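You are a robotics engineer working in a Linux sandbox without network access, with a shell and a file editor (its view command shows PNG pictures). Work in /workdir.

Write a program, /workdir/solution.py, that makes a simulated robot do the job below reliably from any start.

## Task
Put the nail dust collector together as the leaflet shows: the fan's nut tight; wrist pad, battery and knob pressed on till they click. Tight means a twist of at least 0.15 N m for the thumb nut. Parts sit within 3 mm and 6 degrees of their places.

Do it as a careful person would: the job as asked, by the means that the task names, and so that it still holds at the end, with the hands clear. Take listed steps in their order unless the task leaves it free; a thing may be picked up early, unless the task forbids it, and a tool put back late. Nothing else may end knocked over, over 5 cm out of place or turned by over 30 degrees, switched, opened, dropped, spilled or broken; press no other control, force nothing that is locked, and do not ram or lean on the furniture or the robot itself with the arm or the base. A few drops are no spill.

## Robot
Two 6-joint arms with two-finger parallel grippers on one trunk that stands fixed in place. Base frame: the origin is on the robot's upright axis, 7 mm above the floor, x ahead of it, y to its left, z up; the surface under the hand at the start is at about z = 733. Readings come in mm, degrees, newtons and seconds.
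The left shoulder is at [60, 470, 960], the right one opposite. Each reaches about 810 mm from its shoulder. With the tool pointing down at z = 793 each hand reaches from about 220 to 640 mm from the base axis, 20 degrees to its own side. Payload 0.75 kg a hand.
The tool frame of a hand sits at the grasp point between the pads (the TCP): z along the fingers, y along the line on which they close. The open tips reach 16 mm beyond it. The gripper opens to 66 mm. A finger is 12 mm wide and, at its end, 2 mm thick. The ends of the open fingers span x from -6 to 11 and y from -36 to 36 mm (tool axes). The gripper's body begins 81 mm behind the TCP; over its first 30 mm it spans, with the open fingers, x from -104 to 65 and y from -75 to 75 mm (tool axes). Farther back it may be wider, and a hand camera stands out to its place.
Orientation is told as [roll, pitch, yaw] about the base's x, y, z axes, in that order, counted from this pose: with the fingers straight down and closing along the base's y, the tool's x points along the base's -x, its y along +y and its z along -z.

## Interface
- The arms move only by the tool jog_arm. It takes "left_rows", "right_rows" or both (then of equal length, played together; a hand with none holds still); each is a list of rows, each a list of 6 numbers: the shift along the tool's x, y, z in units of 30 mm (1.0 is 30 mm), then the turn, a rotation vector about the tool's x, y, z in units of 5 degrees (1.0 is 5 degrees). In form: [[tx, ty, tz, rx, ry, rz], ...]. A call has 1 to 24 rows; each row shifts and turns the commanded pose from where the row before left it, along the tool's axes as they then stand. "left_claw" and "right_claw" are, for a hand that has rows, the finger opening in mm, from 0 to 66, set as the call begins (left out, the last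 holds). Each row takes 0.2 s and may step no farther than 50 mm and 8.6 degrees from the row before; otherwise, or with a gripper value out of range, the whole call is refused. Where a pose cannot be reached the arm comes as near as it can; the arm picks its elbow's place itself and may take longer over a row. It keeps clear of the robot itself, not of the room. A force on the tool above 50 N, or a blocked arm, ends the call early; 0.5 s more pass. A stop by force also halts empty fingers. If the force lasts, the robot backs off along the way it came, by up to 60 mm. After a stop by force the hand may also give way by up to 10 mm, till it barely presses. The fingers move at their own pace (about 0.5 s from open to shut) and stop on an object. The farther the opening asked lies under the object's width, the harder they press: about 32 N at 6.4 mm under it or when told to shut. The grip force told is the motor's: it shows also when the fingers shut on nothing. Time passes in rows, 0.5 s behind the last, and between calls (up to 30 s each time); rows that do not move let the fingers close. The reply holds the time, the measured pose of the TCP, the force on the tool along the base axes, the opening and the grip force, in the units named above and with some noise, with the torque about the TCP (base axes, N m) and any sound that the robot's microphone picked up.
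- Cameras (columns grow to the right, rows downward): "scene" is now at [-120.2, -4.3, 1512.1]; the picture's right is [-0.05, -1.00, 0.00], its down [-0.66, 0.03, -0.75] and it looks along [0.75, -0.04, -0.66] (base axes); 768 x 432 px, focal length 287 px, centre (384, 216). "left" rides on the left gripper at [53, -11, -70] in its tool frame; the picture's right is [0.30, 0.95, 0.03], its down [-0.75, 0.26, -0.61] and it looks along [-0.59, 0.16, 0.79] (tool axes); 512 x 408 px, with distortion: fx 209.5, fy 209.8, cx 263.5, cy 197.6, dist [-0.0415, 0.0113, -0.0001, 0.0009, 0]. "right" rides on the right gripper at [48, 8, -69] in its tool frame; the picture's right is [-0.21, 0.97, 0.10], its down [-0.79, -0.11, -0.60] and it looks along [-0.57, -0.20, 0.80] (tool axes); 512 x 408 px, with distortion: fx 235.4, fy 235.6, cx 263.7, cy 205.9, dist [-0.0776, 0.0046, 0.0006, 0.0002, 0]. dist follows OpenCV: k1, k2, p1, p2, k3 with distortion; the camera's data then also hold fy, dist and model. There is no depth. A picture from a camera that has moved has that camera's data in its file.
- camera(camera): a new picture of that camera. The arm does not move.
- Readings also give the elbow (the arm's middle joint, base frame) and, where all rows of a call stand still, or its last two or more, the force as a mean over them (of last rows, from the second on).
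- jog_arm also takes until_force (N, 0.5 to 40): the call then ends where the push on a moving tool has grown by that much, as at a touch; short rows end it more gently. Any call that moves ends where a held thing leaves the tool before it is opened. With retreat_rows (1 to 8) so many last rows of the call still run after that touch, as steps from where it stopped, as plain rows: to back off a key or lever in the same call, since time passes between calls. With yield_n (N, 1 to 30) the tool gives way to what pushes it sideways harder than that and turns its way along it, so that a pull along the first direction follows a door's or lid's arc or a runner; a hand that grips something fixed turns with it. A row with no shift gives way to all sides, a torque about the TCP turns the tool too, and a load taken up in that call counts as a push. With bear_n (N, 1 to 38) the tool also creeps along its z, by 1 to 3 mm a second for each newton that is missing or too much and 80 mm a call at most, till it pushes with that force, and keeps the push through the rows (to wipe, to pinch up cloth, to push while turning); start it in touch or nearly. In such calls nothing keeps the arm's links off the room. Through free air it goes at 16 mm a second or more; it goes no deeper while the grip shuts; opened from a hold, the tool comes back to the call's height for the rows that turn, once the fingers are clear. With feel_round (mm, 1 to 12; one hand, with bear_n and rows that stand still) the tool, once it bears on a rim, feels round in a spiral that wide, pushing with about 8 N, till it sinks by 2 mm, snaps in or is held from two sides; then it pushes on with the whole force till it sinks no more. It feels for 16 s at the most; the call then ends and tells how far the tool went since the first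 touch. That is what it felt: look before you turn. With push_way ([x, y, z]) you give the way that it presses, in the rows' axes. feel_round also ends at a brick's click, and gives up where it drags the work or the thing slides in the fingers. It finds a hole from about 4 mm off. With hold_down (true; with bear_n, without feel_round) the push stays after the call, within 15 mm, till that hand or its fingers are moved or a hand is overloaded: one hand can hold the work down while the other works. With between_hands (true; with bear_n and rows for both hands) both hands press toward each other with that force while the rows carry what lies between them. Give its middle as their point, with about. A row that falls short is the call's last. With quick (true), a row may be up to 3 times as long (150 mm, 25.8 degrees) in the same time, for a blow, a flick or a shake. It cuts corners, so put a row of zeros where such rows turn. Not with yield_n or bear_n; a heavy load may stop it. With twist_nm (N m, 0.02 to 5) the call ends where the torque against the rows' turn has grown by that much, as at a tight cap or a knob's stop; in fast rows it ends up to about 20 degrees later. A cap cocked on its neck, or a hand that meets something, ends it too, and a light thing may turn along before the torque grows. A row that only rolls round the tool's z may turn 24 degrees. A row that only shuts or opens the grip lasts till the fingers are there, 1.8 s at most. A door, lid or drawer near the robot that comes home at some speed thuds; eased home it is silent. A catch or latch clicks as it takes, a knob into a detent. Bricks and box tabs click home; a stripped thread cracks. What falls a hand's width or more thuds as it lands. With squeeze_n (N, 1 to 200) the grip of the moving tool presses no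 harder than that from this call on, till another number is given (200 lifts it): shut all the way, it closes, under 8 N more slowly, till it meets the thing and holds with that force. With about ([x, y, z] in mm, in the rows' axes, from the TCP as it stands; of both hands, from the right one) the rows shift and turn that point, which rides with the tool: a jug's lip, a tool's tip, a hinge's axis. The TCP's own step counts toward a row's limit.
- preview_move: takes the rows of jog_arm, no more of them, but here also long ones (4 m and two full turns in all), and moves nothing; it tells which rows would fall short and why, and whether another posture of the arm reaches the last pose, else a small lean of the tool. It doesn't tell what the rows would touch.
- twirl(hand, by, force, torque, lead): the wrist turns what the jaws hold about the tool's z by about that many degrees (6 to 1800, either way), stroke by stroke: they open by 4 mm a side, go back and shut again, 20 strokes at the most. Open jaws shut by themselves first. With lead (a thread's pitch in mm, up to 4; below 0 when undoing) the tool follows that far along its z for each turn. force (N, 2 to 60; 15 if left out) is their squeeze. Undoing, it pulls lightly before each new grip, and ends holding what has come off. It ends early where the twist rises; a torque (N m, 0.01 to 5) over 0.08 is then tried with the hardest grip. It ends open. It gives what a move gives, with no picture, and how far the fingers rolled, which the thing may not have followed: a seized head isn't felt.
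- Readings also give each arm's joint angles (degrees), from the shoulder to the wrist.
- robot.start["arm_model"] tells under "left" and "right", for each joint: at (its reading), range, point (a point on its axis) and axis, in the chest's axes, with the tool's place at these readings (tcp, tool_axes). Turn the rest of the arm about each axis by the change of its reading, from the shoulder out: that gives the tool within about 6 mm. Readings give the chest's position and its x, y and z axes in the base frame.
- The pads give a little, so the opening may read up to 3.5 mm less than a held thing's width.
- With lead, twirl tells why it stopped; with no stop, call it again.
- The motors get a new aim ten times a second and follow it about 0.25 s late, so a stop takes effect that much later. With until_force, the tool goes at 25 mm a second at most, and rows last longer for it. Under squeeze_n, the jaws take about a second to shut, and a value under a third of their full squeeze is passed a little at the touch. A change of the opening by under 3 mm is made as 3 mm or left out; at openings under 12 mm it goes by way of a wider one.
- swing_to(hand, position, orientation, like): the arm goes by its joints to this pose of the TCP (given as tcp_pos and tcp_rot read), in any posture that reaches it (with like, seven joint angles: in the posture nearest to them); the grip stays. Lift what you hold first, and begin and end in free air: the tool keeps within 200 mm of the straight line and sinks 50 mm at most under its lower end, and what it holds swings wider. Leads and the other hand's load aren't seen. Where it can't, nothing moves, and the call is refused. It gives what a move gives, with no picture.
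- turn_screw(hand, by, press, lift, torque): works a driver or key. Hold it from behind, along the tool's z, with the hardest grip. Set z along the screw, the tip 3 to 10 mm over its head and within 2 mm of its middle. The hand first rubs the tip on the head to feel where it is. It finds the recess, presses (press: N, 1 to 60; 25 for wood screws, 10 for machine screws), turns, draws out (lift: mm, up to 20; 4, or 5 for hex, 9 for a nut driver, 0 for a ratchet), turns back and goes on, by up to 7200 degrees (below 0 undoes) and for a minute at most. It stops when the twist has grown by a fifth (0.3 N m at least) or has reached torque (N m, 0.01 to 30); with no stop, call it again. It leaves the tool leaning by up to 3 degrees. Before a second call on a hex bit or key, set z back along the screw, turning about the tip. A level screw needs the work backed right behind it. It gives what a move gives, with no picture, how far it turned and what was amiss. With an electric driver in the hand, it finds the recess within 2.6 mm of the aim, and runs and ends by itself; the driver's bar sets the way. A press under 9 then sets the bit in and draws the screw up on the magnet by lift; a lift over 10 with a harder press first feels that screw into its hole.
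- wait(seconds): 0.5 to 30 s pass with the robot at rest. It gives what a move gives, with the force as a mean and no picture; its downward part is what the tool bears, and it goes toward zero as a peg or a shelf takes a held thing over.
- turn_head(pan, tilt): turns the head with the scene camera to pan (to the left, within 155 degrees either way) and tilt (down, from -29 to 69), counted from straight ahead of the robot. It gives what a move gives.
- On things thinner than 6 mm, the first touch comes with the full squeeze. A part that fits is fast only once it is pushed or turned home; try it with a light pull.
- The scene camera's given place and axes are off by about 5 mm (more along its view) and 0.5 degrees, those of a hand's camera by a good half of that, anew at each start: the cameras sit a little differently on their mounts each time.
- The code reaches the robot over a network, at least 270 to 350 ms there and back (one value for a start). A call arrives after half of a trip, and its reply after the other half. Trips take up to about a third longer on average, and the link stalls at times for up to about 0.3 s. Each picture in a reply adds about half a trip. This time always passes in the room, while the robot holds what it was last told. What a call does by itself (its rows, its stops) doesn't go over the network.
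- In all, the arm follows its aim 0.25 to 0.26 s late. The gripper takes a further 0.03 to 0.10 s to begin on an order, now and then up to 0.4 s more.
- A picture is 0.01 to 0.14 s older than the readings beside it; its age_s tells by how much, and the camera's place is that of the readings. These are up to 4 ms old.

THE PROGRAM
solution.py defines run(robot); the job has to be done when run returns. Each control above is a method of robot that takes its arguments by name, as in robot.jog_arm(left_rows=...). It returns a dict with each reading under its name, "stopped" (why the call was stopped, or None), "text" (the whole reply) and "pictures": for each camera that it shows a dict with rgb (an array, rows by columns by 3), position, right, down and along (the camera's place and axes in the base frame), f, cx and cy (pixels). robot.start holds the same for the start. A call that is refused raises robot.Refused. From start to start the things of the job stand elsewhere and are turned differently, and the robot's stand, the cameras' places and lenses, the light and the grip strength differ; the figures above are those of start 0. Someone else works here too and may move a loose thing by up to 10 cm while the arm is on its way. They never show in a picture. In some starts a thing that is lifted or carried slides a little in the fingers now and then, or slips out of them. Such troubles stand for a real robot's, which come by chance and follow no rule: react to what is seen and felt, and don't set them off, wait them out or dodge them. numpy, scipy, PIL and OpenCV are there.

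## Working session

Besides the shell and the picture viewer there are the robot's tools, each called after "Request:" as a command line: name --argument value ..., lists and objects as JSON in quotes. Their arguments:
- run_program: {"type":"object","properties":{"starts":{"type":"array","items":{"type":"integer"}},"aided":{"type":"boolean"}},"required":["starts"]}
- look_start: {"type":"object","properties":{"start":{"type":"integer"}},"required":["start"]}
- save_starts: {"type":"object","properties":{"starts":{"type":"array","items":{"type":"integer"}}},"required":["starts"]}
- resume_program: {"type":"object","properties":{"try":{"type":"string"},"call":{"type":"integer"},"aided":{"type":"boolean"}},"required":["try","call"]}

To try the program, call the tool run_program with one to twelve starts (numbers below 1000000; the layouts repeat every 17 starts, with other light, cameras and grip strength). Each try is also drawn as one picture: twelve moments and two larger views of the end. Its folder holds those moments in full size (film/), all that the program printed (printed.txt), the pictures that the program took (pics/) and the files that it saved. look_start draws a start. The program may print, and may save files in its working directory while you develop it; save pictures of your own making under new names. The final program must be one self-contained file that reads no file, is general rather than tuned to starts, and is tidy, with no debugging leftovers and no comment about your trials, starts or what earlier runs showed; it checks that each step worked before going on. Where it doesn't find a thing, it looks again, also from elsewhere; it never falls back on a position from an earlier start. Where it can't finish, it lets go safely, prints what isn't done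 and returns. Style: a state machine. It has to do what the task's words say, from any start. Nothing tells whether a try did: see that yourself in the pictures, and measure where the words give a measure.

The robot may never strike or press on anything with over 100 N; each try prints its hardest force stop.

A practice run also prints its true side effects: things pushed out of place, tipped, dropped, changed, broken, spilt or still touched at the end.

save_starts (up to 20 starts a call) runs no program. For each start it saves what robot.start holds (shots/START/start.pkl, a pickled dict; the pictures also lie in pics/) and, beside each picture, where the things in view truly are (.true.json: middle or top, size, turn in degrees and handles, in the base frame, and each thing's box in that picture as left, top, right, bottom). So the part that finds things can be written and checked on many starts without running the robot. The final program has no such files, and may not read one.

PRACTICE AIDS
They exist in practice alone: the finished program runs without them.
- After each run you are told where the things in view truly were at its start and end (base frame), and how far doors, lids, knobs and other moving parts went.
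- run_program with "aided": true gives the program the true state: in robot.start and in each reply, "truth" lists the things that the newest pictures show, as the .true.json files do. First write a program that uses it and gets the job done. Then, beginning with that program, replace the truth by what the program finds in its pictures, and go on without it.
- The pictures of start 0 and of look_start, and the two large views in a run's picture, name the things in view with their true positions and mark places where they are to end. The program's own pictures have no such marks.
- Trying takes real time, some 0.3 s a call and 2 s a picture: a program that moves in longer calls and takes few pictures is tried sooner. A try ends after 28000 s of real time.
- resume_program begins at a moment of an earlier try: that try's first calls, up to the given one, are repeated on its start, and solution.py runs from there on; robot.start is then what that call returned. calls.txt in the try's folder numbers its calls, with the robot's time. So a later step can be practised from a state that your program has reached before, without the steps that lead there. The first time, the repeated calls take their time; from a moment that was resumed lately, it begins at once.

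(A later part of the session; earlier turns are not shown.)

```bash
cd /workdir && cat src/d_vision.py src/e_calibration.py
```

```text
# ---------------------------------------------------------------- pictures

Fit = namedtuple('Fit', 'pose share count information')


class Picture:
    def __init__(self, shot, pose):
        self.rgb = cv2.GaussianBlur(np.asarray(shot['rgb'], np.float32), (0, 0), 0.6)
        self.focal = np.array([shot['f'], shot.get('fy', shot['f'])])
        self.centre = np.array([shot['cx'], shot['cy']])
        self.lens = shot.get('dist', np.zeros(5))
        self.pose = pose
        self.covered = np.zeros(self.rgb.shape[:2], np.uint8)

    @property
    def eye(self):
        return self.pose[:3, 3]

    def pixels(self, points):
        local = place(inverse(self.pose), points)
        depth = np.maximum(local[..., 2], 1.0)
        x, y = local[..., 0] / depth, local[..., 1] / depth
        k1, k2, p1, p2, k3 = self.lens
        r2 = np.minimum(x * x + y * y, 3.5)
        swell = 1 + r2 * (k1 + r2 * (k2 + r2 * k3)) + np.clip(2 * (p1 * y + p2 * x), -0.02, 0.02)
        return np.stack([x * swell + p2 * r2, y * swell + p1 * r2], -1) * self.focal + self.centre

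    def shows(self, pixels):
        size = np.array(self.covered.shape[::-1])
        cells = np.clip(np.rint(pixels), 0, size - 1).astype(int)
        return ((pixels > 3) & (pixels < size - 4)).all(-1) & (self.covered[cells[..., 1], cells[..., 0]] == 0)

    def cover(self, points):
        """Marks the convex hull of the points as a part of the picture that tells nothing."""
        hull = cv2.convexHull(np.clip(self.pixels(points), -2e4, 2e4).astype(np.int32))
        cv2.fillConvexPoly(self.covered, hull, 1)
        cv2.polylines(self.covered, [hull], True, 1, 7)

    def colours(self, pixels, image=None):
        return cv2.remap(self.rgb if image is None else image, pixels.astype(np.float32), None, cv2.INTER_CUBIC,
                         borderMode=cv2.BORDER_REPLICATE)

    def edges(self, shape, pose, reach, screens=()):
        """For each edge point in view: where it is, how its image moves across the edge with it,
        how far off (in pixels, within reach) the picture's edge lies, and how clear that edge is."""
        points, tangents, tints = shape.seen_from(pose, self.eye, screens)
        shown = self.shows(self.pixels(points))
        points, tangents, tints = points[shown], tangents[shown], tints[shown]
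        if not len(points):
            return points, points, np.zeros(0), np.zeros(0)
        pixels = self.pixels(points)
        along = unit(self.pixels(points + 0.5 * tangents) - pixels)
        across = np.c_[-along[:, 1], along[:, 0]]
        slopes = ((self.pixels(points[:, None] + 0.1 * np.eye(3)) - pixels[:, None]) * across[:, None]).sum(2) * 10
        steps = np.arange(-reach - 1, reach + 1.01, 0.5)
        track = pixels[:, None] + across[:, None] * steps[:, None]
        profile = sum(self.colours(track + along[:, None] * side) for side in (-1.2, 0, 1.2)) / 3
        contrast = np.sqrt(((profile[:, 2:] - profile[:, :-2]) ** 2).mean(2))
        change = log_colour(profile[:, :-4]) - log_colour(profile[:, 4:])
        before, middle, after, steps = contrast[:, :-2], contrast[:, 1:-1], contrast[:, 2:], steps[2:-2]
        fitting = (tints == ANY)[:, None] | ((change * TINTS[tints][:, None]).sum(2) > 0.08 * length(change))
        strength = np.sqrt(middle) * np.exp(-0.8 * (steps / reach) ** 2) * (fitting & (middle >= before) & (middle > after))
        best = np.arange(len(points)), strength.argmax(1)
        bend = np.minimum(before[best] - 2 * middle[best] + after[best], -1e-6)
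        offsets = steps[best[1]] + 0.25 * np.clip((before[best] - after[best]) / bend, -1, 1)
        return points, slopes, offsets, np.clip((middle[best] - 1.5) / 7, 0, 1) * (strength[best] > 0)

    def plan_view(self, low, high, pitch, height):
        """Log colours of a level plane on a grid over x (rows) and y (columns), and where it is in view."""
        grid = np.stack(np.meshgrid(np.arange(low[0], high[0], pitch), np.arange(low[1], high[1], pitch), [height],
                                    indexing='ij'), -1)[:, :, 0]
        blur = 0.4 * pitch * self.focal[0] / length(grid.mean((0, 1)) - self.eye)
        pixels = self.pixels(grid)
        return log_colour(self.colours(pixels, cv2.GaussianBlur(self.rgb, (0, 0), blur))), self.shows(pixels)


def log_colour(rgb):
    return np.log(np.maximum(rgb, 0) + 14)


def fit(shape, pose, pictures, slack, reaches=(8, 6, 4, 3, 2, 2), screens=(), pivot=None):
    """Moves the pose till the shape's edges lie on those in the pictures.

    slack tells how far it may be off along and about the axes of the pivot."""
    pivot = shift(*pose[:3, 3]) if pivot is None else pivot
    stiffness = np.diag(2.0 / np.square(slack))
    local, step = inverse(pivot) @ pose, np.zeros(6)
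    for reach in reaches:
        found = [picture.edges(shape, pose, reach, screens) for picture in pictures]
        points, slopes, offsets, clarity = (np.concatenate(column) for column in zip(*found))
        if len(points) < 10:
            return Fit(pose, 0.0, 0, np.zeros((6, 6)))
        levers = points - place(pivot, step[:3])
        jacobian = np.c_[slopes @ pivot[:3, :3], np.radians(np.cross(levers, slopes)) @ pivot[:3, :3]]
        for power in (1, 2, 2):
            weights = clarity / (1 + (offsets / (0.25 * reach + 0.2)) ** 2) ** power
            information = jacobian.T @ (jacobian * weights[:, None])
            change = np.linalg.solve(information + stiffness, jacobian.T @ (weights * offsets) - stiffness @ step)
            step, offsets = step + change, offsets - jacobian @ change
        pose = pivot @ nudge(step) @ local
    matched = (np.abs(offsets) < np.maximum(0.8, 0.4 * length(slopes))) & (clarity > 0.1)
    return Fit(pose, float(matched.mean()), len(points), information)


def tilt_of(pose):
    """How far the pose's most upright axis is from the vertical."""
    return arccos(np.abs(pose[2, :3]).max())


def flattened(shape, pose):
    """The pose turned about the shape's middle till it has no tilt."""
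    axis, middle = pose[:3, np.abs(pose[2, :3]).argmax()], shift(*shape.middle(pose))
    return middle @ turn(*unit(np.cross(axis, UP * axis[2])) * tilt_of(pose)) @ inverse(middle) @ pose


def level(slack):
    return np.r_[slack[:3], np.minimum(slack[3:5], 0.15), slack[5]]


def merit(match):
    return match.count * (match.share - 0.35)


def best_fit(shape, guesses, picture, slack, screens=()):
    """The best fit from any of the guesses. The thing is taken to lie flat unless it fits clearly better tilted."""
    def best(poses, allowed):
        return max((fit(shape, pose, [picture], allowed, (10, 8, 6, 4, 3, 2, 2), screens) for pose in poses), key=merit)

    free = best(guesses, slack)
    if tilt_of(free.pose) < 0.5:
        return free
    flat = best([flattened(shape, pose) for pose in [free.pose] + guesses], level(slack))
    return flat if merit(flat) > 0.85 * merit(free) else free


class EdgeMaps:
    """How well the edges of a picture, laid on level planes, agree with each direction and tint."""

    def __init__(self, picture, low, high, pitch):
        self.picture, self.window = picture, (low, high, pitch)
        self.gradients, self.fields, self.maps = {}, {}, {}

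    def gradient(self, height):
        if height not in self.gradients:
            colours, shown = self.picture.plan_view(*self.window, height)
            colours = cv2.GaussianBlur(colours, (0, 0), 0.7)
            shown = cv2.erode(shown.astype(np.uint8), np.ones((3, 3)))[..., None]
            self.gradients[height] = [cv2.Sobel(colours, -1, i, 1 - i, scale=0.25) * shown for i in (0, 1)]
        return self.gradients[height]

    def field(self, height, tint):
        if (height, tint) not in self.fields:
            x, y = self.gradient(height)
            if tint == ANY:
                xx, xy, yy = (x * x).sum(2), (x * y).sum(2), (y * y).sum(2)
                x, y, size = xx - yy, 2 * xy, xx + yy + 0.02
            else:
                x, y = x @ TINTS[tint], y @ TINTS[tint]
                size = np.sqrt(x * x + y * y + 0.01)
            self.fields[height, tint] = x / size, y / size
        return self.fields[height, tint]

    def response(self, height, tint, direction):
        if (height, tint, direction) not in self.maps:
            angle = math.radians(direction) * (2 if tint == ANY else 1)
            x, y = self.field(height, tint)
            self.maps[height, tint, direction] = x * math.cos(angle) + y * math.sin(angle)
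        return self.maps[height, tint, direction]


def search(picture, shape, rest, period, centre, span, count, floor=0.0):
    """Likely poses (with scores, best first) of a shape that lies as rest tells within span of the centre."""
    size = length(place(rest, shape.cloud())[:, :2]).max()
    far = length(picture.eye - [*centre[:2], 0]) / picture.focal[0]
    pitch = max(0.7 * far, min(3.5, 1.0 + size / 50))
    centre, cells = np.array(centre[:2], float), (2 * np.ones(2) * span / pitch).astype(int) + 1
    rim = int((size + 25) / pitch)
    low = centre - (cells // 2 + rim) * pitch
    maps = EdgeMaps(picture, low, low + (cells + 2 * rim + 0.5) * pitch, pitch)
    best, best_yaw = np.full(cells, -1, np.float32), np.zeros(cells, np.float32)
    for yaw in np.linspace(0, period, int(math.radians(period) * size / pitch / 2.2) + 1, endpoint=False):
        points, tangents, tints = shape.seen_from(shift(*centre, floor) @ turn(z=yaw) @ rest, picture.eye)
        chosen = np.linspace(0, len(points) - 1, min(len(points), 110)).astype(int)
        points, tangents, tints = points[chosen], tangents[chosen], tints[chosen]
        rays = (points - picture.eye) / (points - picture.eye)[:, 2:]
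        heights = np.rint(points[:, 2:] / 10) * 10
        corners = np.clip(np.rint(((points + rays * (heights - points[:, 2:]))[:, :2] - centre) / pitch) + rim, 0, 2 * rim)
        tangents = tangents - rays * tangents[:, 2:]
        directions = np.rint(np.degrees(np.arctan2(tangents[:, 0], -tangents[:, 1])) / 20) % 18 * 20
        score = np.zeros(cells, np.float32)
        for (row, column), *kind in zip(corners.astype(int), heights[:, 0], tints, directions):
            score += maps.response(*kind)[row:row + cells[0], column:column + cells[1]]
        score /= len(points)
        best_yaw[score > best] = yaw
        best = np.maximum(best, score)
    found = []
    for _ in range(count):
        cell = np.unravel_index(best.argmax(), best.shape)
        found.append((float(best[cell]), shift(*(low + (np.array(cell) + rim) * pitch), floor) @ turn(z=best_yaw[cell]) @ rest))
        cv2.circle(best, (int(cell[1]), int(cell[0])), int(max(12, size / 3) / pitch), -1, -1)
    return found


# ---------------------------------------------------------------- the arms' geometry

SHOULDERS = {'left': np.array([60.0, 470.0, 960.1]), 'right': np.array([60.0, -470.0, 960.1])}
UPPER_ARM, ELBOW_OFFSET, FOREARM, HAND = 300.0, 59.55, 300.0, 199.8
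JOINT_RANGE = np.array([[-150, -95, 24, -120, 14, -172], [150, 66, 165, 120, 121, 172]])


def spin(axis, angle):
    """The rotation matrix about the x (0), y (1) or z (2) axis."""
    cos, sin = math.cos(math.radians(angle)), math.sin(math.radians(angle))
    return np.array((((1, 0, 0), (0, cos, -sin), (0, sin, cos)), ((cos, 0, sin), (0, 1, 0), (-sin, 0, cos)),
                     ((cos, -sin, 0), (sin, cos, 0), (0, 0, 1)))[axis])


def forward(side, joints):
    """The tool's pose in the base frame, as the motors reckon it."""
    axes = spin(2, joints[0]) @ spin(1, joints[1])
    point = SHOULDERS[side] + axes @ (ELBOW_OFFSET, 0, UPPER_ARM)
    axes = axes @ spin(1, joints[2] - 90)
    point = point + axes[:, 0] * FOREARM
    axes = axes @ spin(0, joints[3]) @ spin(1, joints[4]) @ spin(0, joints[5])
    pose = shift(*(point + axes[:, 0] * HAND))
    pose[:3, :3] = axes[:, ::-1] * (-1, 1, 1)
    return pose


def backward(side, poses):
    """The joint angles for which forward() gives these poses; out of reach, the elbow comes out straight."""
    wrist = poses[..., :3, 3] - poses[..., :3, 2] * HAND - SHOULDERS[side]
    reach, upper = length(wrist), math.hypot(ELBOW_OFFSET, UPPER_ARM)
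    rise = 90 - arccos(wrist[..., 2] / reach)
    shoulder = bearing((ELBOW_OFFSET, UPPER_ARM)) - rise - arccos((upper ** 2 + reach ** 2 - FOREARM ** 2) / (2 * upper * reach))
    dip = arccos((FOREARM ** 2 + reach ** 2 - upper ** 2) / (2 * FOREARM * reach)) - rise
    outward = unit(wrist * (1, 1, 0))
    along = outward * np.cos(np.radians(dip))[..., None] - UP * np.sin(np.radians(dip))[..., None]
    across = np.cross(UP, outward)
    hand = np.stack([along, across, np.cross(along, across)], -2) @ poses[..., :3, :3]
    return np.stack([bearing((wrist[..., 0], wrist[..., 1])), shoulder, 90 + dip - shoulder,
                     bearing((-hand[..., 2, 2], hand[..., 1, 2])), arccos(hand[..., 0, 2]),
                     bearing((-hand[..., 0, 0], hand[..., 0, 1]))], -1)


def leeway(joints):
    """How far the joint that is nearest to an end of its working range is from it."""
    return np.minimum(joints - JOINT_RANGE[0], JOINT_RANGE[1] - joints).min(-1)


def read_pose(position, angles):
    pose = shift(*position)
    pose[:3, :3] = spin(2, angles[2]) @ spin(1, angles[1]) @ spin(0, angles[0]) * (-1, 1, -1)
    return pose


def pose_angles(pose):
    axes = pose[:3, :3] * (-1, 1, -1)
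    return [bearing((axes[2, 2], axes[2, 1])), arccos(axes[2, 0]) - 90, bearing(axes[:, 0])]


def shot_pose(shot):
    left, _, right = np.linalg.svd(np.c_[shot['right'], shot['down'], shot['along']])
    pose = shift(*shot['position'])
    pose[:3, :3] = left @ right
    return pose


def finger_hulls(opening):
    """Convex pieces of both fingers, as points in the tool's frame."""
    sections = [np.array([(x, y, z) for x in (x0, x1) for y in (y0, y1)]) for z, x0, x1, y0, y1 in FINGER]
    pieces = [np.vstack(pair) for pair in zip(sections, sections[1:])]
    pieces.append(lattice((0, 10, -55), (22, 44, -31), 100))
    return [(piece + (0, opening / 2, 0)) * (1, side, 1) for piece in pieces for side in (-1, 1)]


def finger_shape(opening):
    shape = Shape()
    for side in (-1, 1):
        corners = (np.array([(-20.3, 5.3, -35), (-1.7, 0.1, TIP), (7.85, 0.1, TIP), (7.85, 2.9, TIP), (15, 19, -20)])
                   + (0, opening / 2, 0)) * (1, side, 1)
        for ends, count in zip(zip(corners, corners[1:]), (24, 6, 2, 20)):
            shape.line(*ends[::-side], count, DARK)
    return shape


Sighting = namedtuple('Sighting', 'side joints seen root stay')


class Calibration:
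    """Ties both arms to the work frame: the base frame, set down on the table and scaled to the parts' models.

    Each arm's stand, joint zeros and camera mount are fitted to what its camera sees of its own fingers and of
    the collector's base."""
    MIDDLE = (450.0, 0.0)
    ARM_SLACK = np.array([7, 7, 5, .5, .5, .9, .2, .5, .5, 2.5, 2.5, 2.5, 3, 3, 4, .3, .3, .3])

    def __init__(self, start):
        self.mounts = {side: inverse(read_pose(start[side + '_tcp_pos'], start[side + '_tcp_rot']))
                       @ shot_pose(start['pictures'][side]) for side in SHOULDERS}
        self.sightings, self.stays = [], []
        self.adopt(np.zeros(38))

    def adopt(self, values):
        """Takes over the unknowns, each given in units of its own uncertainty."""
        self.values = values
        self.table, self.scale = 735 + 12 * values[0], 1 + 0.03 * values[1]
        errors = dict(zip(SHOULDERS, values[2:38].reshape(2, 18) * self.ARM_SLACK))
        self.stand = {side: shift(*at) @ nudge(errors[side][:6]) @ shift(*-at) for side, at in SHOULDERS.items()}
        self.zeros = {side: errors[side][6:12] for side in SHOULDERS}
        self.mount = {side: self.mounts[side] @ nudge(errors[side][12:]) for side in SHOULDERS}
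        self.bases = [pose @ nudge(step * 20) for pose, step in zip(self.stays, values[38:].reshape(-1, 6))]

    def to_work(self, pose):
        return shift(*self.MIDDLE) @ scaled(inverse(shift(*self.MIDDLE, self.table)) @ pose, 1 / self.scale)

    def tool(self, side, joints):
        return self.to_work(self.stand[side] @ forward(side, joints + self.zeros[side]))

    def camera(self, side, tool):
        return tool @ scaled(self.mount[side], 1 / self.scale)

    def joints(self, side, tools):
        """The joint readings at which the tool is at these poses."""
        poses = shift(*self.MIDDLE, self.table) @ scaled(inverse(shift(*self.MIDDLE)) @ tools, self.scale)
        return backward(side, inverse(self.stand[side]) @ poses) - self.zeros[side]

    def misfit(self, values):
        self.adopt(values)
        parts = [values] + [(base[2, 3] / 0.5, base[2, 0] / 0.003, base[2, 1] / 0.003) for base in self.bases]
        for side, joints, seen, root, stay in self.sightings:
            expected = (inverse(self.mount[side]) if stay is None
                        else inverse(self.camera(side, self.tool(side, joints))) @ self.bases[stay])
            parts.append(root @ between(seen, expected))
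        return np.concatenate(parts)

    def solve(self):
        values = np.r_[self.values, np.zeros(38 + 6 * len(self.stays) - len(self.values))]
        for tolerance in (1e3, 10, 3, 3):
            misfit = self.misfit(values)
            jacobian = np.stack([self.misfit(values + step) - misfit for step in np.eye(len(values)) * 1e-3], 1) / 1e-3
            weighted = jacobian.T / (1 + (misfit / tolerance) ** 2)
            values = values - np.linalg.solve(weighted @ jacobian, weighted @ misfit)
        self.adopt(values)

    def note(self, side, joints, picture, found, stay):
        spread = 0.5 * np.linalg.inv(found.information + 1e-4 * np.eye(6)) + np.diag([0.3] * 3 + [0.15] * 3) ** 2
        root = np.linalg.cholesky(np.linalg.inv(spread)).T
        self.sightings.append(Sighting(side, joints, inverse(picture.pose) @ found.pose, root, stay))

    def add_fingers(self, side, shot, opening):
        picture = Picture(shot, self.mount[side])
        found = fit(finger_shape(opening), np.eye(4), [picture], (3, 3, 4, .6, .6, .6), (20, 14, 10, 7, 4, 3, 2),
                    pivot=picture.pose)
        if found.share > 0.5:
            found = fit(finger_shape(opening), found.pose, [picture], (2, 2, 2, 1, 1, 1), (2,))
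            self.note(side, None, picture, found, None)
        return found

    def add_base(self, side, joints, picture, found):
        """A base that is not where the earlier sightings put it has been moved, and gets a pose of its own."""
        known = sum(sighting.side == side and sighting.stay is not None for sighting in self.sightings)
        if not self.stays or length(between(self.bases[-1], found.pose)[:2]) > (45, 20, 10, 6)[min(known, 3)]:
            self.stays.append(found.pose)
        self.note(side, joints, picture, found, len(self.stays) - 1)
        self.solve()

    def picture(self, side, joints, shot, opening):
        tool = self.tool(side, joints)
        picture = Picture(shot, self.camera(side, tool))
        for hull in finger_hulls(opening):
            picture.cover(place(tool, hull / self.scale))
        return picture
```

```bash
cd /workdir && cat src/f_arm.py src/g_bench.py
```

```text
# ---------------------------------------------------------------- moving an arm

class Setback(Exception):
    """A step that did not work out, and from which the job can go on another way."""


class Arm:
    """Drives one arm by its joints.

    The joints stick and rest off their aim. Coming in along the same short run-up makes that offset (lag)
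    repeat, so that it can be measured and aimed off; and a joint that is left alone stays where it is."""
    RUN_UP = np.array([0.8, -4.2, -1.5, -1.3, 1.3, 1.3])
    SCATTER = np.array([0.1, 0.15, 0.2, 0.1, 0.13, 0.13])  # by how much a joint misses after its run-up
    SINKING = np.array([0.0, 0.25, 0.55, 0.1, -0.25, -0.1])  # where the joints rest from their aim after a small move down
    STIFFNESS = np.array([4.5, 4.5, 5.0, 2.0, 2.0, 2.0])  # N m per degree

    def __init__(self, robot, side, calibration):
        self.robot, self.side, self.calibration = robot, side, calibration
        self.home = backward(side, shift(300, 450 * np.sign(SHOULDERS[side][1]), 1050) @ turn(y=180))
        self.lags = np.array([self.trail(self.home, -self.RUN_UP)] * 2)
        self.clicked = False
        self.first_shot = robot.start['pictures'][side]
        self.read(robot.start)
        self.lose_aim()

    def read(self, reply):
        self.joints = backward(self.side, read_pose(reply[self.side + '_tcp_pos'], reply[self.side + '_tcp_rot']))
        self.opening = max(0.0, reply[self.side + '_grip_width'])
        self.force = np.array(reply[self.side + '_wrist_force'])
        self.clicked |= any(sound in reply['text'].partition('heard')[2] for sound in ('click', 'snap'))

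    def lose_aim(self):
        """After a move that ended by itself, the pose that the motors aim at is only roughly known."""
        self.aim, self.aim_known = self.joints, False

    @property
    def tool(self):
        return self.calibration.tool(self.side, self.joints)

    def solve(self, tools):
        return self.calibration.joints(self.side, tools)

    def shot(self):
        return self.robot.camera(camera=self.side)['pictures'][self.side]

    def look(self):
        return self.calibration.picture(self.side, self.joints, self.shot(), self.opening)

    def swing(self, joints):
        pose, sign = forward(self.side, joints), -np.sign(SHOULDERS[self.side][1])
        self.read(self.robot.swing_to(hand=self.side, position=pose[:3, 3].tolist(), orientation=np.array(pose_angles(pose)).tolist(),
                                      like=np.insert(joints * (sign, 1, 1, sign, 1, sign), 2, 0).tolist()))
        self.aim, self.aim_known = joints, True
        if np.abs(self.joints - joints).max() > 6:
            self.lose_aim()
            raise Setback('the arm did not get there')

    def jog(self, rows, **options):
        reply = self.robot.jog_arm(**{self.side + '_rows': rows}, **options)
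        self.read(reply)
        return reply

    def follow(self, waypoints, pace=30.0, opening=None, pause=1):
        """Moves the aim through these joint angles by at most `pace` mm a row."""
        poses = [forward(self.side, self.aim)]
        for start, end in zip([self.aim] + waypoints, waypoints):
            for count in itertools.count(1):
                leg = [forward(self.side, joints) for joints in np.linspace(start, end, count + 1)]
                steps = np.array([between(*pair) for pair in zip(leg, leg[1:])])
                if length(steps[:, :3]).max() <= pace and length(steps[:, 3:]).max() <= 8.4:
                    break
            poses += leg[1:]
        rows = [(between(*pair) / (30, 30, 30, 5, 5, 5)).tolist() for pair in zip(poses, poses[1:])] + [[0.0] * 6] * pause
        claw = {} if opening is None else {self.side + '_claw': float(np.clip(opening, 0, 66))}
        for first in range(0, len(rows), 24):
            reply = self.jog(rows[first:first + 24], **claw)
            if reply['stopped'] or 'out of reach' in reply['text']:
                self.lose_aim()
                raise Setback(reply['stopped'] or 'out of reach')
        self.aim = ([self.aim] + waypoints)[-1]

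    def grip(self, opening):
        self.follow([], opening=opening, pause=5)

    def slide(self, vector, pace=8.0):
        """Moves the tool along a straight line."""
        shares = np.linspace(0, 1, math.ceil(length(vector) / 20) + 1)[1:]
        self.glide([self.solve(shift(*np.multiply(vector, share)) @ self.tool) for share in shares], pace)

    def trail(self, joints, heading):
        """About how far the joints rest from their aim after a move in these directions."""
        reach = length((forward(self.side, joints)[:3, 3] - SHOULDERS[self.side])[:2])
        return np.where(np.less(heading, 0), (0.15, reach / 205, 1.0, 0.15, 0.3, 0.15), (-0.15, 0.3, -0.1, -0.25, -0.25, -0.15))

    def glide(self, waypoints, pace=8.0, opening=None):
        """Takes the joints themselves through the waypoints, with the aim running ahead of them."""
        aims, at = [], self.joints
        offset = np.clip(at - self.aim, self.trail(at, 1), self.trail(at, -1))
        for goal in np.clip(waypoints, JOINT_RANGE[0] - 2, JOINT_RANGE[1] + 2):
            before, offset = offset, np.where(np.abs(goal - at) > 0.15, self.trail(goal, goal - at), offset)
            aims += [at - offset] * int(np.abs(offset - before).max() > 0.35) + [goal - offset]
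            at = goal
        self.follow(aims, pace, opening)

    def motion(self, point):
        """For each joint, how a degree of it shifts a point that rides with the tool, and turns the tool."""
        local = inverse(self.tool) @ shift(*point)
        return np.array([between(shift(*point), self.calibration.tool(self.side, self.joints + step) @ local)
                         for step in np.eye(6) * 0.1]) * 10

    def settle(self, goal, point, tolerance):
        """Corrects the joints that promise most, again and again, till the tool is at the goal.

        tolerance: how far the point may be off sideways and in height, and the tool in tilt and in yaw."""
        scale, local = np.array(tolerance)[[0, 0, 1, 2, 2, 3]], inverse(goal) @ shift(*point)
        for attempt in range(12):
            miss = between(shift(*point), self.tool @ local) / scale
            if length(miss) < 1 + attempt / 10:
                break
            if attempt > 5 and length(miss[:3] * scale[:3]) > 6:
                raise Setback('something is in the way')
            slopes, options = (self.motion((self.tool @ local)[:3, 3]) / scale).T, []
            for moved in np.array([*itertools.product((0, 1), (0,), *[(0, 1)] * 4), (1,) * 6][1:]):
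                change = -np.linalg.pinv(slopes * moved) @ miss
                options.append((length(miss + slopes @ change) ** 2 + np.square(slopes * moved * self.SCATTER).sum() / 2, moved, change))
            _, moved, change = min(options, key=lambda option: option[0])
            lag = self.lags[moved[1]]
            aim = np.where(moved, self.joints + change - lag, self.aim)
            self.follow([aim + self.RUN_UP * moved * share for share in ((1, 1, 0.6, 0.25, 0) if moved[1] else (1, 1, -0.15, 0))])
            lag[:] = np.clip(lag + np.clip(self.joints - aim - lag, -0.5, 0.5) * moved * 0.4, -0.9, 0.9)
            note('  moved', ''.join(map(str, moved)), between(shift(*point), self.tool @ local))  #DEV
        note('settled', attempt, miss * scale)  #DEV

    def creep(self, vector, point):
        """Shifts a point that rides with the tool a little way down or aside, by the shoulder and the wrist alone."""
        change = np.linalg.pinv(self.motion(point)[:, [0, 1, 2, 5]].T * (0, 1, 0, 1, 1, 1)) @ (*vector, 0)
        self.follow([self.joints + change + np.clip(change, -0.2, 0.2) * (0, 0, 0, 1, 1, 1) - self.SINKING], 5)

    def descend(self, goal, point, tolerance, height, overshoot):
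        """Settles that high over the goal, on the arc along which the shoulder then takes the point there."""
        local = place(inverse(goal), point)
        self.glide([self.solve(shift(z=height + 14) @ goal)], 5)
        way = self.motion(place(self.tool, local))[1, :3]
        way /= way[2]
        self.settle(shift(*way * height) @ goal, point + way * height, tolerance)
        self.creep(way * (point[2] - overshoot - place(self.tool, local)[2]), place(self.tool, local))

    def feel_round(self):
        reply = self.jog([[0.0] * 6] * 4, bear_n=5, feel_round=4, push_way=(-self.tool[2, :3]).tolist())
        note('feel', self.force, reply['text'].split('head pan')[1][20:].replace('\n', ' | ')[:150])  #DEV
        self.relax()

    def relax(self):
        self.swing(self.joints - (self.trail(self.joints, 1) + self.trail(self.joints, -1)) / 2)

    def roll(self, angle, step=24.0, **options):
        """Turns the last joint alone to that angle; tells whether it got there without a stop."""
        count = math.ceil(abs(angle - self.aim[5]) / step + 0.01)
        reply = self.jog([[0.0] * 5 + [float(angle - self.aim[5]) / count / 5]] * count, **options)
        note('roll', angle, options, self.joints[5], np.array(reply[self.side + '_moment']) * 100, self.opening, reply['text'].split('head pan')[1][20:].replace('\n', ' | ')[:150]) if options else None  #DEV
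        self.aim = np.r_[self.aim[:5], angle]
        if reply['stopped']:
            self.relax()
        return not reply['stopped']

    def strain(self, force, point, aside=(0, 0)):
        """Aims so that the tool, moved aside from where it is, pushes straight down with that force at a point in its own frame."""
        motion = self.motion(place(self.tool, point))[:, 2]
        slack = self.trail(self.joints, -motion) * (np.abs(motion) > 0.7)
        self.follow([self.solve(shift(*aside) @ self.tool) - slack - np.degrees(motion * force) / 1000 / self.STIFFNESS], 3)

    def push(self, point, most, depth=np.inf):
        """Pushes down ever harder and against any drift, till there is a click or the point has sunk that deep or slides off."""
        first, tip = self.tool, (0, 0, TIP)
        for force in [*range(6, most + 1, 5)] + [most] * 2 * (most > 0):
            sunk, drift = (place(first, point) - place(self.tool, point))[2], (place(self.tool, tip) - place(first, tip))[:2]
            if self.clicked or sunk > depth or length(drift) > 6:
                break
            self.strain(force, point, -2 * drift)
            note('  push', force, self.force, place(self.tool, tip) - place(first, tip), self.clicked)  #DEV
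        self.relax()


# ---------------------------------------------------------------- the bench

def hand_cloud(opening):
    """Points on the fingers, and round the gripper's body, its camera and the wrist with some room to spare."""
    sections = np.array(FINGER)[::-1]
    finger = [(np.interp(z, sections[:, 0], sections[:, i]), np.interp(z, sections[:, 0], sections[:, j]) + opening / 2, z)
              for z in (TIP, 4, -8, -20, -32, -48, -64) for i in (1, 2) for j in (3, 4)]
    return np.vstack([finger, np.multiply(finger, (1, -1, 1)), lattice((-110, -80, -118), (70, 80, -75), 45),
                      lattice((35, -35, -55), (72, 35, -55), 40), lattice((-45, -45, -240), (45, 45, -160), 90)])


def hand_shape(opening):
    """Boxes round the fingers, the gripper's body, its camera and the wrist."""
    finger = hand_cloud(opening)[:28].reshape(7, 4, 3)
    pieces = [np.vstack(finger[i:i + 2]) * (1, side, 1) for i in range(6) for side in (-1, 1)]
    return Shape(*[Box(piece.min(0), piece.max(0)) for piece in pieces], Box((-104, -75, -118), (65, 75, -70)),
                 Box((35, -35, -80), (72, 35, -55)), Box((-45, -45, -240), (45, 45, -118)))


def likely_floor(name):
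    return 0.0 if name == 'base' else BOARD / 2


def opened(mask, size):
    """The mask without what is narrower than so many cells."""
    return cv2.morphologyEx(mask.astype(np.uint8), cv2.MORPH_OPEN, np.ones((size, size))) > 0


class Bench:
    """Where the things are, and where the table is free."""
    LOW, HIGH, PITCH = np.array([200.0, -700.0]), np.array([840.0, 700.0]), 4.0

    def __init__(self):
        self.shapes, self.poses = dict(SHAPES), {}
        self.fitted = []  # the base and what is on it
        self.fixed = ['base']  # those of them that are known to sit right and cannot spin
        self.overview = None

    def move(self, name, pose):
        """Notes a new pose; the base and what is fitted to it move as one."""
        change = pose @ np.linalg.inv(self.poses.setdefault(name, pose))
        for other in self.fitted if name in self.fitted else [name]:
            self.poses[other] = change @ self.poses[other]

    def look_of(self, name):
        if name != 'base' or not self.fitted:
            return SHAPES[name]
        return Assembly([(SHAPES[piece], inverse(self.poses['base']) @ self.poses[piece]) for piece in self.fixed])

    def others(self, *names):
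        return [(self.shapes[name], pose) for name, pose in self.poses.items() if name not in names]

    def clearance(self, frames, cloud, *ignored):
        """For each frame, how far the cloud placed there stays from the table and from the things."""
        points = cloud @ frames[:, :3, :3].swapaxes(1, 2) + frames[:, None, :3, 3]
        least = np.minimum(5 * (points[..., 2].min(1) + HEIGHT_DOUBT), 40)
        for shape, pose in self.others(*ignored):
            corners = place(pose, shape.cloud())
            near = ((points > corners.min(0) - 40) & (points < corners.max(0) + 40)).all(2)
            np.minimum.at(least, np.nonzero(near)[0], shape.distance(place(inverse(pose), points[near])))
        return least

    def candidates(self, name, screens):
        """Poses at which the overview seems to show the thing, best first, leaving out what the screens explain."""
        shape, eye, found = self.look_of(name), self.overview.eye, []
        blobs = self.specks if name in ('nut', 'knob') else self.things
        for rest, y in itertools.product(PARTS[name].rests, (-430, 0, 430)):
            for score, pose in search(self.overview, shape, rest.pose, rest.period, (520, y), (290, 225), 12, likely_floor(name)):
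                inner = (place(pose, shape.cloud()) + shape.middle(pose)) / 2
                ground = inner - (inner - eye) * ((inner[:, 2] - BOARD) / (inner[:, 2] - eye[2]))[:, None]
                taken = [screen.hides(place(inverse(at), ground), place(inverse(at), eye)) for screen, at in screens]
                if np.mean(np.any(taken, 0)) < 0.5 and self.sample(self.beyond, pose[:3, 3]) < 190:
                    match = fit(shape, pose, [self.overview], (8, 8, 0.1, 0.1, 0.1, 6), (3, 2, 2))
                    found.append((score + 0.3 * match.share + 0.5 * self.sample(blobs, ground).mean(), match.pose))
        return [pose for _, pose in sorted(found, key=lambda item: -item[0])]

    def survey(self, picture):
        """Takes in a picture of the scene camera, and seeks everything in it."""
        self.overview = picture
        self.poses = {name: self.poses[name] for name in self.fitted}
        self.poses.update({name: self.find_board(name) for name in BOARDS}, trunk=np.eye(4), leaflet=self.find_leaflet())
        self.map_surfaces()
        if self.fitted:
            self.follow_collector()
        for name in ('base', 'yellow filter', 'teal filter', 'duct', 'pad', 'battery', 'nut', 'grille', 'rotor', 'knob'):
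            found = [] if name in self.poses else self.candidates(name, self.others())
            if found:
                self.poses[name] = found[0]
        self.map_clutter()

    def follow_collector(self):
        """Moves the collector if the overview shows it clearly better somewhere else."""
        known = self.poses['base']
        matches = [fit(self.look_of('base'), pose, [self.overview], (8, 8, 0.1, 0.1, 0.1, 3), (4, 3, 2, 2))
                   for pose in [known] + self.candidates('base', self.others(*self.fitted))[:3]]
        best = max(matches, key=lambda match: match.share)
        note('follow', [round(m.share, 2) for m in matches], between(known, best.pose))  #DEV
        if best.share > max(0.55, matches[0].share + 0.08) and length(between(known, best.pose)) > 15:
            self.move('base', best.pose)

    def find_board(self, name):
        shape = SHAPES[name]
        guesses = [pose for _, pose in search(self.overview, shape, turn(z=-120), 60, (470, 310 * BOARDS[name]), (140, 200), 4)]
        return max((fit(shape, pose, [self.overview], (30, 30, 0.1, 0.1, 0.1, 8), (4, 3, 2, 2)) for pose in guesses),
                   key=lambda match: match.share * match.count).pose

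    def find_leaflet(self):
        shape = SHAPES['leaflet']
        guesses = [pose for y in (-200, 0, 200) for _, pose in search(self.overview, shape, turn(z=-125), 70, (760, y), (170, 110), 2)]
        return max((fit(shape, pose, [self.overview], (30, 30, 3, 0.3, 0.3, 8)) for pose in guesses),
                   key=lambda match: match.share * match.count).pose

    def map_surfaces(self):
        """Maps how far each cell lies beyond the area that the boards and the leaflet span, and where things cover it."""
        cells = np.argwhere(np.any([self.footprint(name) for name in (*BOARDS, 'leaflet')], 0))[:, ::-1]
        hull = cv2.convexHull(np.vstack([cells, cells * (1, 0)]).astype(np.int32))
        colours, shown = self.overview.plan_view(self.LOW, self.HIGH, self.PITCH, 0)
        self.beyond = cv2.distanceTransform(cv2.fillConvexPoly(np.ones(shown.shape, np.uint8), hull, 0), cv2.DIST_L2, 5) * self.PITCH
        colours = cv2.GaussianBlur(colours, (0, 0), 0.7)
        brightness, hue = colours.mean(2), colours - colours.mean(2, keepdims=True)
        warmth, inside = hue[..., 0] - hue[..., 2], (self.beyond < 40) & (self.footprint('leaflet', True) == 0)
        wood_hue = np.median(hue[inside & (warmth > np.percentile(warmth[inside], 65))], 0)
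        slate_hue = np.median(hue[inside & (warmth < np.percentile(warmth[inside], 30))], 0)
        off_wood, off_slate = (length(hue - other) / length(wood_hue - slate_hue) for other in (wood_hue, slate_hue))
        wood = off_wood < np.where(colours[..., 0] > log_colour(235), 0.6, 0.35)  # where red is overexposed, wood looks paler
        slate = (off_slate < 0.25) & (cv2.morphologyEx(brightness, cv2.MORPH_GRADIENT, np.ones((3, 3))) < 0.1)
        slate &= brightness < np.median(brightness[inside & slate]) + 0.3
        self.things = opened(~(wood | slate) | ~shown, 3)
        self.specks = self.things & ~opened(self.things, 11)
        self.bulky = opened(~wood, 9)

    def map_clutter(self):
        """Puts boxes round whatever else stands at the far side of the table."""
        unknown = opened(self.bulky & ~np.any([self.footprint(name, True) for name in self.poses], 0), 5)
        unknown[:int((self.poses['leaflet'][0, 3] - 70 - self.LOW[0]) / self.PITCH)], unknown[-1] = False, True
        corners = [self.LOW + self.PITCH * np.array([unknown[:, column:column + 14].any(1).argmax(), column])
                   for column in range(0, unknown.shape[1], 14)]
        self.shapes['clutter'] = Shape(*[Box((x + 6, y, 0), (x + 200, y + 14 * self.PITCH, 75)) for x, y in corners])
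        self.poses['clutter'] = np.eye(4)

    def sample(self, layer, points):
        cells = np.clip(np.rint((points[..., :2] - self.LOW) / self.PITCH), 0, np.array(layer.shape) - 1).astype(int)
        return layer[cells[..., 0], cells[..., 1]]

    def footprint(self, name, shadow=False):
        """The cells that the thing covers; with shadow, also those that it hides from the scene camera."""
        points, eye = place(self.poses[name], SHAPES[name].cloud()), self.overview.eye
        if shadow:
            points = np.vstack([points, eye + (points - eye) * (eye[2] / (eye[2] - points[:, 2:]))])
        return self.cells_under(points, 6 if shadow else 2)

    def cells_under(self, points, rim):
        hull = cv2.convexHull(np.rint((points[:, :2] - self.LOW) / self.PITCH).astype(np.int32)[:, ::-1].copy())
        cells = np.zeros(((self.HIGH - self.LOW) / self.PITCH).astype(int), np.uint8)
        return cv2.polylines(cv2.fillConvexPoly(cells, hull, 1), [hull], True, 1, rim) > 0

    def room(self, height, *lifted):
        """For each cell, how far the table (or, at their height, the boards) is free round it once those things are lifted."""
        free = ~self.things
        for name in sorted(self.poses.keys() & {'leaflet', *PARTS}, key=lambda name: name not in lifted):
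            free[self.footprint(name, name in lifted)] = name in lifted
        for name in BOARDS:
            for fixture in SHAPES[name].solids[1:]:
                free &= ~self.cells_under(place(self.poses[name], fixture.cloud()), 2)
        free &= (np.any([self.footprint(name) for name in BOARDS], 0) == (height > 0)) & (self.beyond < 85)
        return cv2.distanceTransform(np.pad(free, 1).astype(np.uint8), cv2.DIST_L2, 5)[1:-1, 1:-1] * self.PITCH
```

```bash
cd /workdir && cat src/h_planner.py
```

```text
# ---------------------------------------------------------------- planning

Plan = namedtuple('Plan', 'cost arm grasp lean')
LEANS = (0, -7, 7, -14, 14)
TAKING, LEAVING = 19, 9  # by how much the fingers have to open beyond a part's width
RELAY_COST = 6.0
SMALL_PARTS = ('nut', 'knob', 'battery')
HANDY_PLACES = ((300, 0), (350, 150), (350, -150), (420, 400), (420, -400), (560, 250), (560, -250))


def remoteness(bases):
    """The cost of working on a base at these poses."""
    near, far = np.sort([length((bases @ shift(*FAN))[..., :2, 3] - shoulder[:2]) for shoulder in SHOULDERS.values()], 0)
    return np.maximum(near - 550, 0) / 30 + np.maximum(far - 580, 0) / 40


def dragged(base, pull):
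    """The pose of the base after that pull on its shaft; it trails a little."""
    shaft = place(base, (*FAN, 0))
    return shift(*(shaft + pull)) @ turn(z=np.cross(shaft - base[:3, 3], pull)[2] / 400) @ shift(*-shaft) @ base


def open_for(grasp, play):
    return min(66.0, grasp.width + play)


def leaning(grasp, lean):
    """The grasp's pose with the closing line out of true by that angle; the part turns as the fingers shut."""
    return grasp.pose @ shift(z=TIP - 5) @ turn(x=lean) @ shift(z=5 - TIP - abs(lean) * grasp.width / 250)


class Planner:
    """Chooses arms, grasps, places and paths."""

    def __init__(self, arms, bench):
        self.arms, self.bench = arms, bench

    def tool_costs(self, arm, tools, opening, *ignored, rise=45, spare=5):
        """The cost of working with the tool at each pose: endless where it is out of reach or would collide."""
        flat = tools.reshape(-1, 4, 4)
        room = np.minimum(leeway(arm.solve(flat)), leeway(arm.solve(shift(z=rise) @ flat)))
        costs, reached = np.full(len(flat), np.inf), room > spare
        if reached.any():
            gap = self.bench.clearance(flat[reached], hand_cloud(opening), *ignored)
            costs[reached] = np.where(gap > 1, 12 / room[reached] + 3 / np.maximum(gap, 1), np.inf)
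        return costs.reshape(tools.shape[:-2])

    def grasp_costs(self, arm, name, poses, choices, leans=(0,), spare=5, play=TAKING):
        """Costs by pose of the part, grasp and lean."""
        costs = np.zeros((len(poses), len(choices), len(leans)))
        for width in {grasp.width for grasp in choices}:
            group = [i for i, grasp in enumerate(choices) if grasp.width == width]
            tools = np.array(poses)[:, None, None] @ np.array([[leaning(choices[i], lean) for lean in leans] for i in group])
            costs[:, group] = self.tool_costs(arm, tools, open_for(choices[group[0]], play), name, spare=spare)
        return costs + np.square(leans) / 50

    def opening(self, name, grasp, tool, least):
        """How wide the fingers can open round the part without coming near anything else."""
        openings = [open_for(grasp, play) for play in np.linspace(29, least, 5)]
        gaps = np.array([self.bench.clearance(tool[None], hand_cloud(opening), name)[0] for opening in openings])
        return openings[np.argmax(gaps > min(6, gaps[-1] - 0.5))]

    def seats(self, name):
        part = PARTS[name]
        return [self.bench.poses[part.host] @ part.seat @ turn(z=yaw) for yaw in part.turns]

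    def seat_costs(self, arm, name, choices, spare=5):
        """Costs by turn of the seat and grasp."""
        return self.grasp_costs(arm, name, self.seats(name), choices, spare=spare, play=LEAVING)[..., 0]

    def best_pick(self, name, onward, arms):
        """The cheapest way to take the part, given the cost of going on with each arm and grasp."""
        choices, plans = PARTS[name].grasps, []
        for arm in arms:
            costs = self.grasp_costs(arm, name, [self.bench.poses[name]], choices, LEANS)[0]
            usable = np.flatnonzero(np.isfinite(costs).any(1))
            if len(usable):
                kept = [choices[i] for i in usable]
                costs = costs[usable] + (onward(arm, kept) + [grasp.cost for grasp in kept])[:, None]
                grasp, lean = np.unravel_index(costs.argmin(), costs.shape)
                plans.append(Plan(costs.min(), arm, kept[grasp], LEANS[lean]))
        return min(plans, key=lambda plan: plan.cost, default=Plan(np.inf, None, None, 0))

    def to_seat(self, name):
        return self.best_pick(name, lambda arm, choices: self.seat_costs(arm, name, choices).min(0), self.arms)

    def to_table(self, name, stops):
        """The cheapest way to take the part to one of the stops, which are pairs of a pose and its cost."""
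        poses, costs = [pose for pose, _ in stops], np.array([cost for _, cost in stops])
        return self.best_pick(name, lambda arm, choices: (self.grasp_costs(arm, name, poses, choices)[..., 0] + costs[:, None]).min(0),
                              self.arms if stops else ())

    def margins(self, name, poses, room):
        """For each pose, how much of the surface is free round the part."""
        cloud = place(poses[0], SHAPES[name].cloud())
        corners = cloud[cv2.convexHull(np.rint(cloud[:, :2]).astype(np.int32), returnPoints=False)[:, 0]]
        rim = np.vstack([np.linspace(a, b, int(length(b - a) / 12) + 1, False) for a, b in zip(corners, np.roll(corners, 1, 0))])
        points = place(inverse(poses[0]), np.vstack([rim, (rim[::3] + rim.mean(0)) / 2]))
        return self.bench.sample(room, points @ poses[:, :3, :3].swapaxes(1, 2) + poses[:, None, :3, 3]).min(1)

    def free_stops(self, name):
        """Free poses for the part on the table or a board, in easy reach of one arm or of both, each with a cost."""
        surfaces = [(self.bench.room(height, name), height, cost) for height, cost in ((0, 0), (BOARD, 1.5))]
        spots, stops = np.array([shift(x, y) for x, y in lattice((240, -480), (660, 480), 15)]), []
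        for rest, yaw, (room, height, cost) in itertools.product(PARTS[name].rests, range(0, 360, 20), surfaces):
            poses = spots @ shift(z=height) @ turn(z=yaw) @ rest.pose
            margins = self.margins(name, poses, room)
            poses, costs = poses[margins > 7], cost + 20 / margins[margins > 7]
            for best in {(costs + length(poses[:, :2, 3] - handy) / 80).argmin() for handy in HANDY_PLACES if len(poses)}:
                stops.append((poses[best], costs[best]))
        return stops

    def relay_stops(self, name):
        """Free poses for the part, each with the cost of getting it on to its seat, by way of others if need be."""
        choices, stops = PARTS[name].grasps, self.free_stops(name)
        if not stops:
            return []
        poses, costs = zip(*stops)
        holds = np.array([self.grasp_costs(arm, name, poses, choices, spare=10)[..., 0] for arm in self.arms]).swapaxes(0, 1)
        onward = np.array([self.seat_costs(arm, name, choices).min(0) for arm in self.arms])
        for _ in range(3):
            totals = (holds + onward + [grasp.cost for grasp in choices]).min((1, 2)) + costs + RELAY_COST
            onward = np.minimum(onward, (holds + totals[:, None, None]).min(0))
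        return [(pose, total) for pose, total in zip(poses, totals) if np.isfinite(total)]

    def in_the_way(self, base):
        return [name for name in SMALL_PARTS if name in self.bench.poses and name not in self.bench.fitted
                and SHAPES['base'].distance(place(inverse(base) @ self.bench.poses[name], SHAPES[name].cloud())).min() < 22]

    def nut_turners(self, base, spare=5):
        """The arms that can stand upright over the shaft, the one with most leeway first."""
        tools = base @ shift(*FAN, 62) @ np.array([turn(z=yaw) @ turn(y=180) for yaw in (0, 120, 240)])
        room = {arm: leeway(arm.solve(tools)).max() for arm in self.arms}
        return sorted((arm for arm in room if room[arm] > spare), key=room.get, reverse=True)

    def presser(self, name, point):
        """The arm and the tool's pose, as upright as can be, that put the shut fingertips on the point."""
        tilts, yaws = lattice((-40, 0), (40, 355), 5).T
        tools = np.array([shift(*point) @ turn(z=yaw) @ turn(y=180 + tilt) @ shift(-PAD_MIDDLE + PAD_HALF * np.clip(tilt / 10, -1, 1), 0, -TIP)
                          for tilt, yaw in zip(tilts, yaws)])
        costs = np.array([self.tool_costs(arm, tools, 0, name, rise=30) + (tilts / 20) ** 2 for arm in self.arms])
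        if not np.isfinite(costs.min()):
            raise Setback('no hand reaches it')
        arm, tool = np.unravel_index(costs.argmin(), costs.shape)
        return self.arms[arm], tools[tool]

    def base_stops(self):
        """Free poses to which the base can be slid and at which a hand can turn the nut, the best first."""
        start, room = self.bench.poses['base'], self.bench.room(0, 'base', *SMALL_PARTS)
        pulls = lattice((300, -180, 0), (520, 180, 0), 10) - start[:3, 3] * (1, 1, 0)
        halfway, poses = (np.array([dragged(start, pull * share) for pull in pulls]) for share in (0.5, 1))
        margins = self.margins('base', poses, room)
        costs = 30 / (margins + 1) + 20 / (self.margins('base', halfway, room) + 4) + remoteness(poses) + length(pulls) / 500
        stops = [(poses[i], costs[i] + 3 * len(self.in_the_way(poses[i])))
                 for i in np.flatnonzero(margins > 3) if self.nut_turners(poses[i], 16)]
        return sorted(stops, key=lambda stop: stop[1])[:60]

    def base_too_far(self):
        """Whether no hand can turn the nut, or the bare base could stand much handier."""
        base = self.bench.poses['base']
        return not self.nut_turners(base, 9) or (
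            self.bench.fitted == ['base'] and any(cost < remoteness(base) - 0.5 for _, cost in self.base_stops()))

    def viewpoint(self, arm, point, distance, sideways=0.0, slant=0, rolls=range(-150, 151, 30), tilt=0, cant=0):
        """Cost and joint angles of a pose from which the hand camera has the point in the free part of its picture."""
        aimed = shift(*point) @ turn(z=bearing(point - SHOULDERS[arm.side])) @ turn(x=cant)
        tools = np.array([aimed @ turn(y=180 - lean) @ turn(z=roll) @ shift(0.2 * distance - 37, sideways, -distance)
                          for lean in range(tilt, 70, 5) for roll in rolls])
        joints = arm.solve(tools)
        slants = arccos(unit((tools @ (50, 0, -70, 1))[:, :3] - point)[:, 2])
        costs = self.tool_costs(arm, tools, 66, rise=0) + ((slants - slant) / 20) ** 2 + np.abs(joints - arm.joints).max(1) / 200
        costs[self.bench.clearance(tools, hand_cloud(66)) < 22] = np.inf
        return costs.min(), joints[costs.argmin()]

    def path(self, arm, goal, cloud, *ignored):
        """Waypoints to the goal's joint angles that keep the cloud round the tool clear, raised and drawn in as needed."""
        lift, tuck = np.array([0, -1, 0, 0, 1, 0]), np.array([0, -1, 1.8, 0, -0.8, 0])
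        start, best = arm.joints, (-np.inf, None)
        for first, last, middle in sorted(itertools.product((0, 4, 9, 15), (0, 4, 9, 15), (0, 15, 35)), key=sum):
            corners = [start + lift * first, (start + goal + lift * (first + last)) / 2 + tuck * middle, goal + lift * last]
            corners = [np.clip(joints, *JOINT_RANGE) for joints in corners] + [goal]
            track = np.vstack([np.linspace(a, b, int(np.abs((b - a) / (2, 2, 3, 6, 6, 9)).max()) + 2)
                               for a, b in zip([start] + corners, corners)])
            tools = np.array([arm.calibration.tool(arm.side, joints) for joints in track])
            gaps = self.bench.clearance(tools, cloud, *ignored)
            away = [length((tools - end)[:, :3, 3]) + 40 * length((tools - end)[:, :3, 0]) for end in tools[[0, -1]]]
            wanted = np.minimum(32, np.minimum(gaps[0] + 0.4 * away[0], gaps[-1] + 0.4 * away[1]) - 3)
            best = max(best, ((gaps - wanted).min(), corners), key=lambda option: option[0])
            if best[0] >= 0:
                break
        note('path', first, last, middle, best[0]) if best[0] < 0 else None  #DEV
        if best[0] < -22:
            raise Setback('no clear path')
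        return best[1]
```

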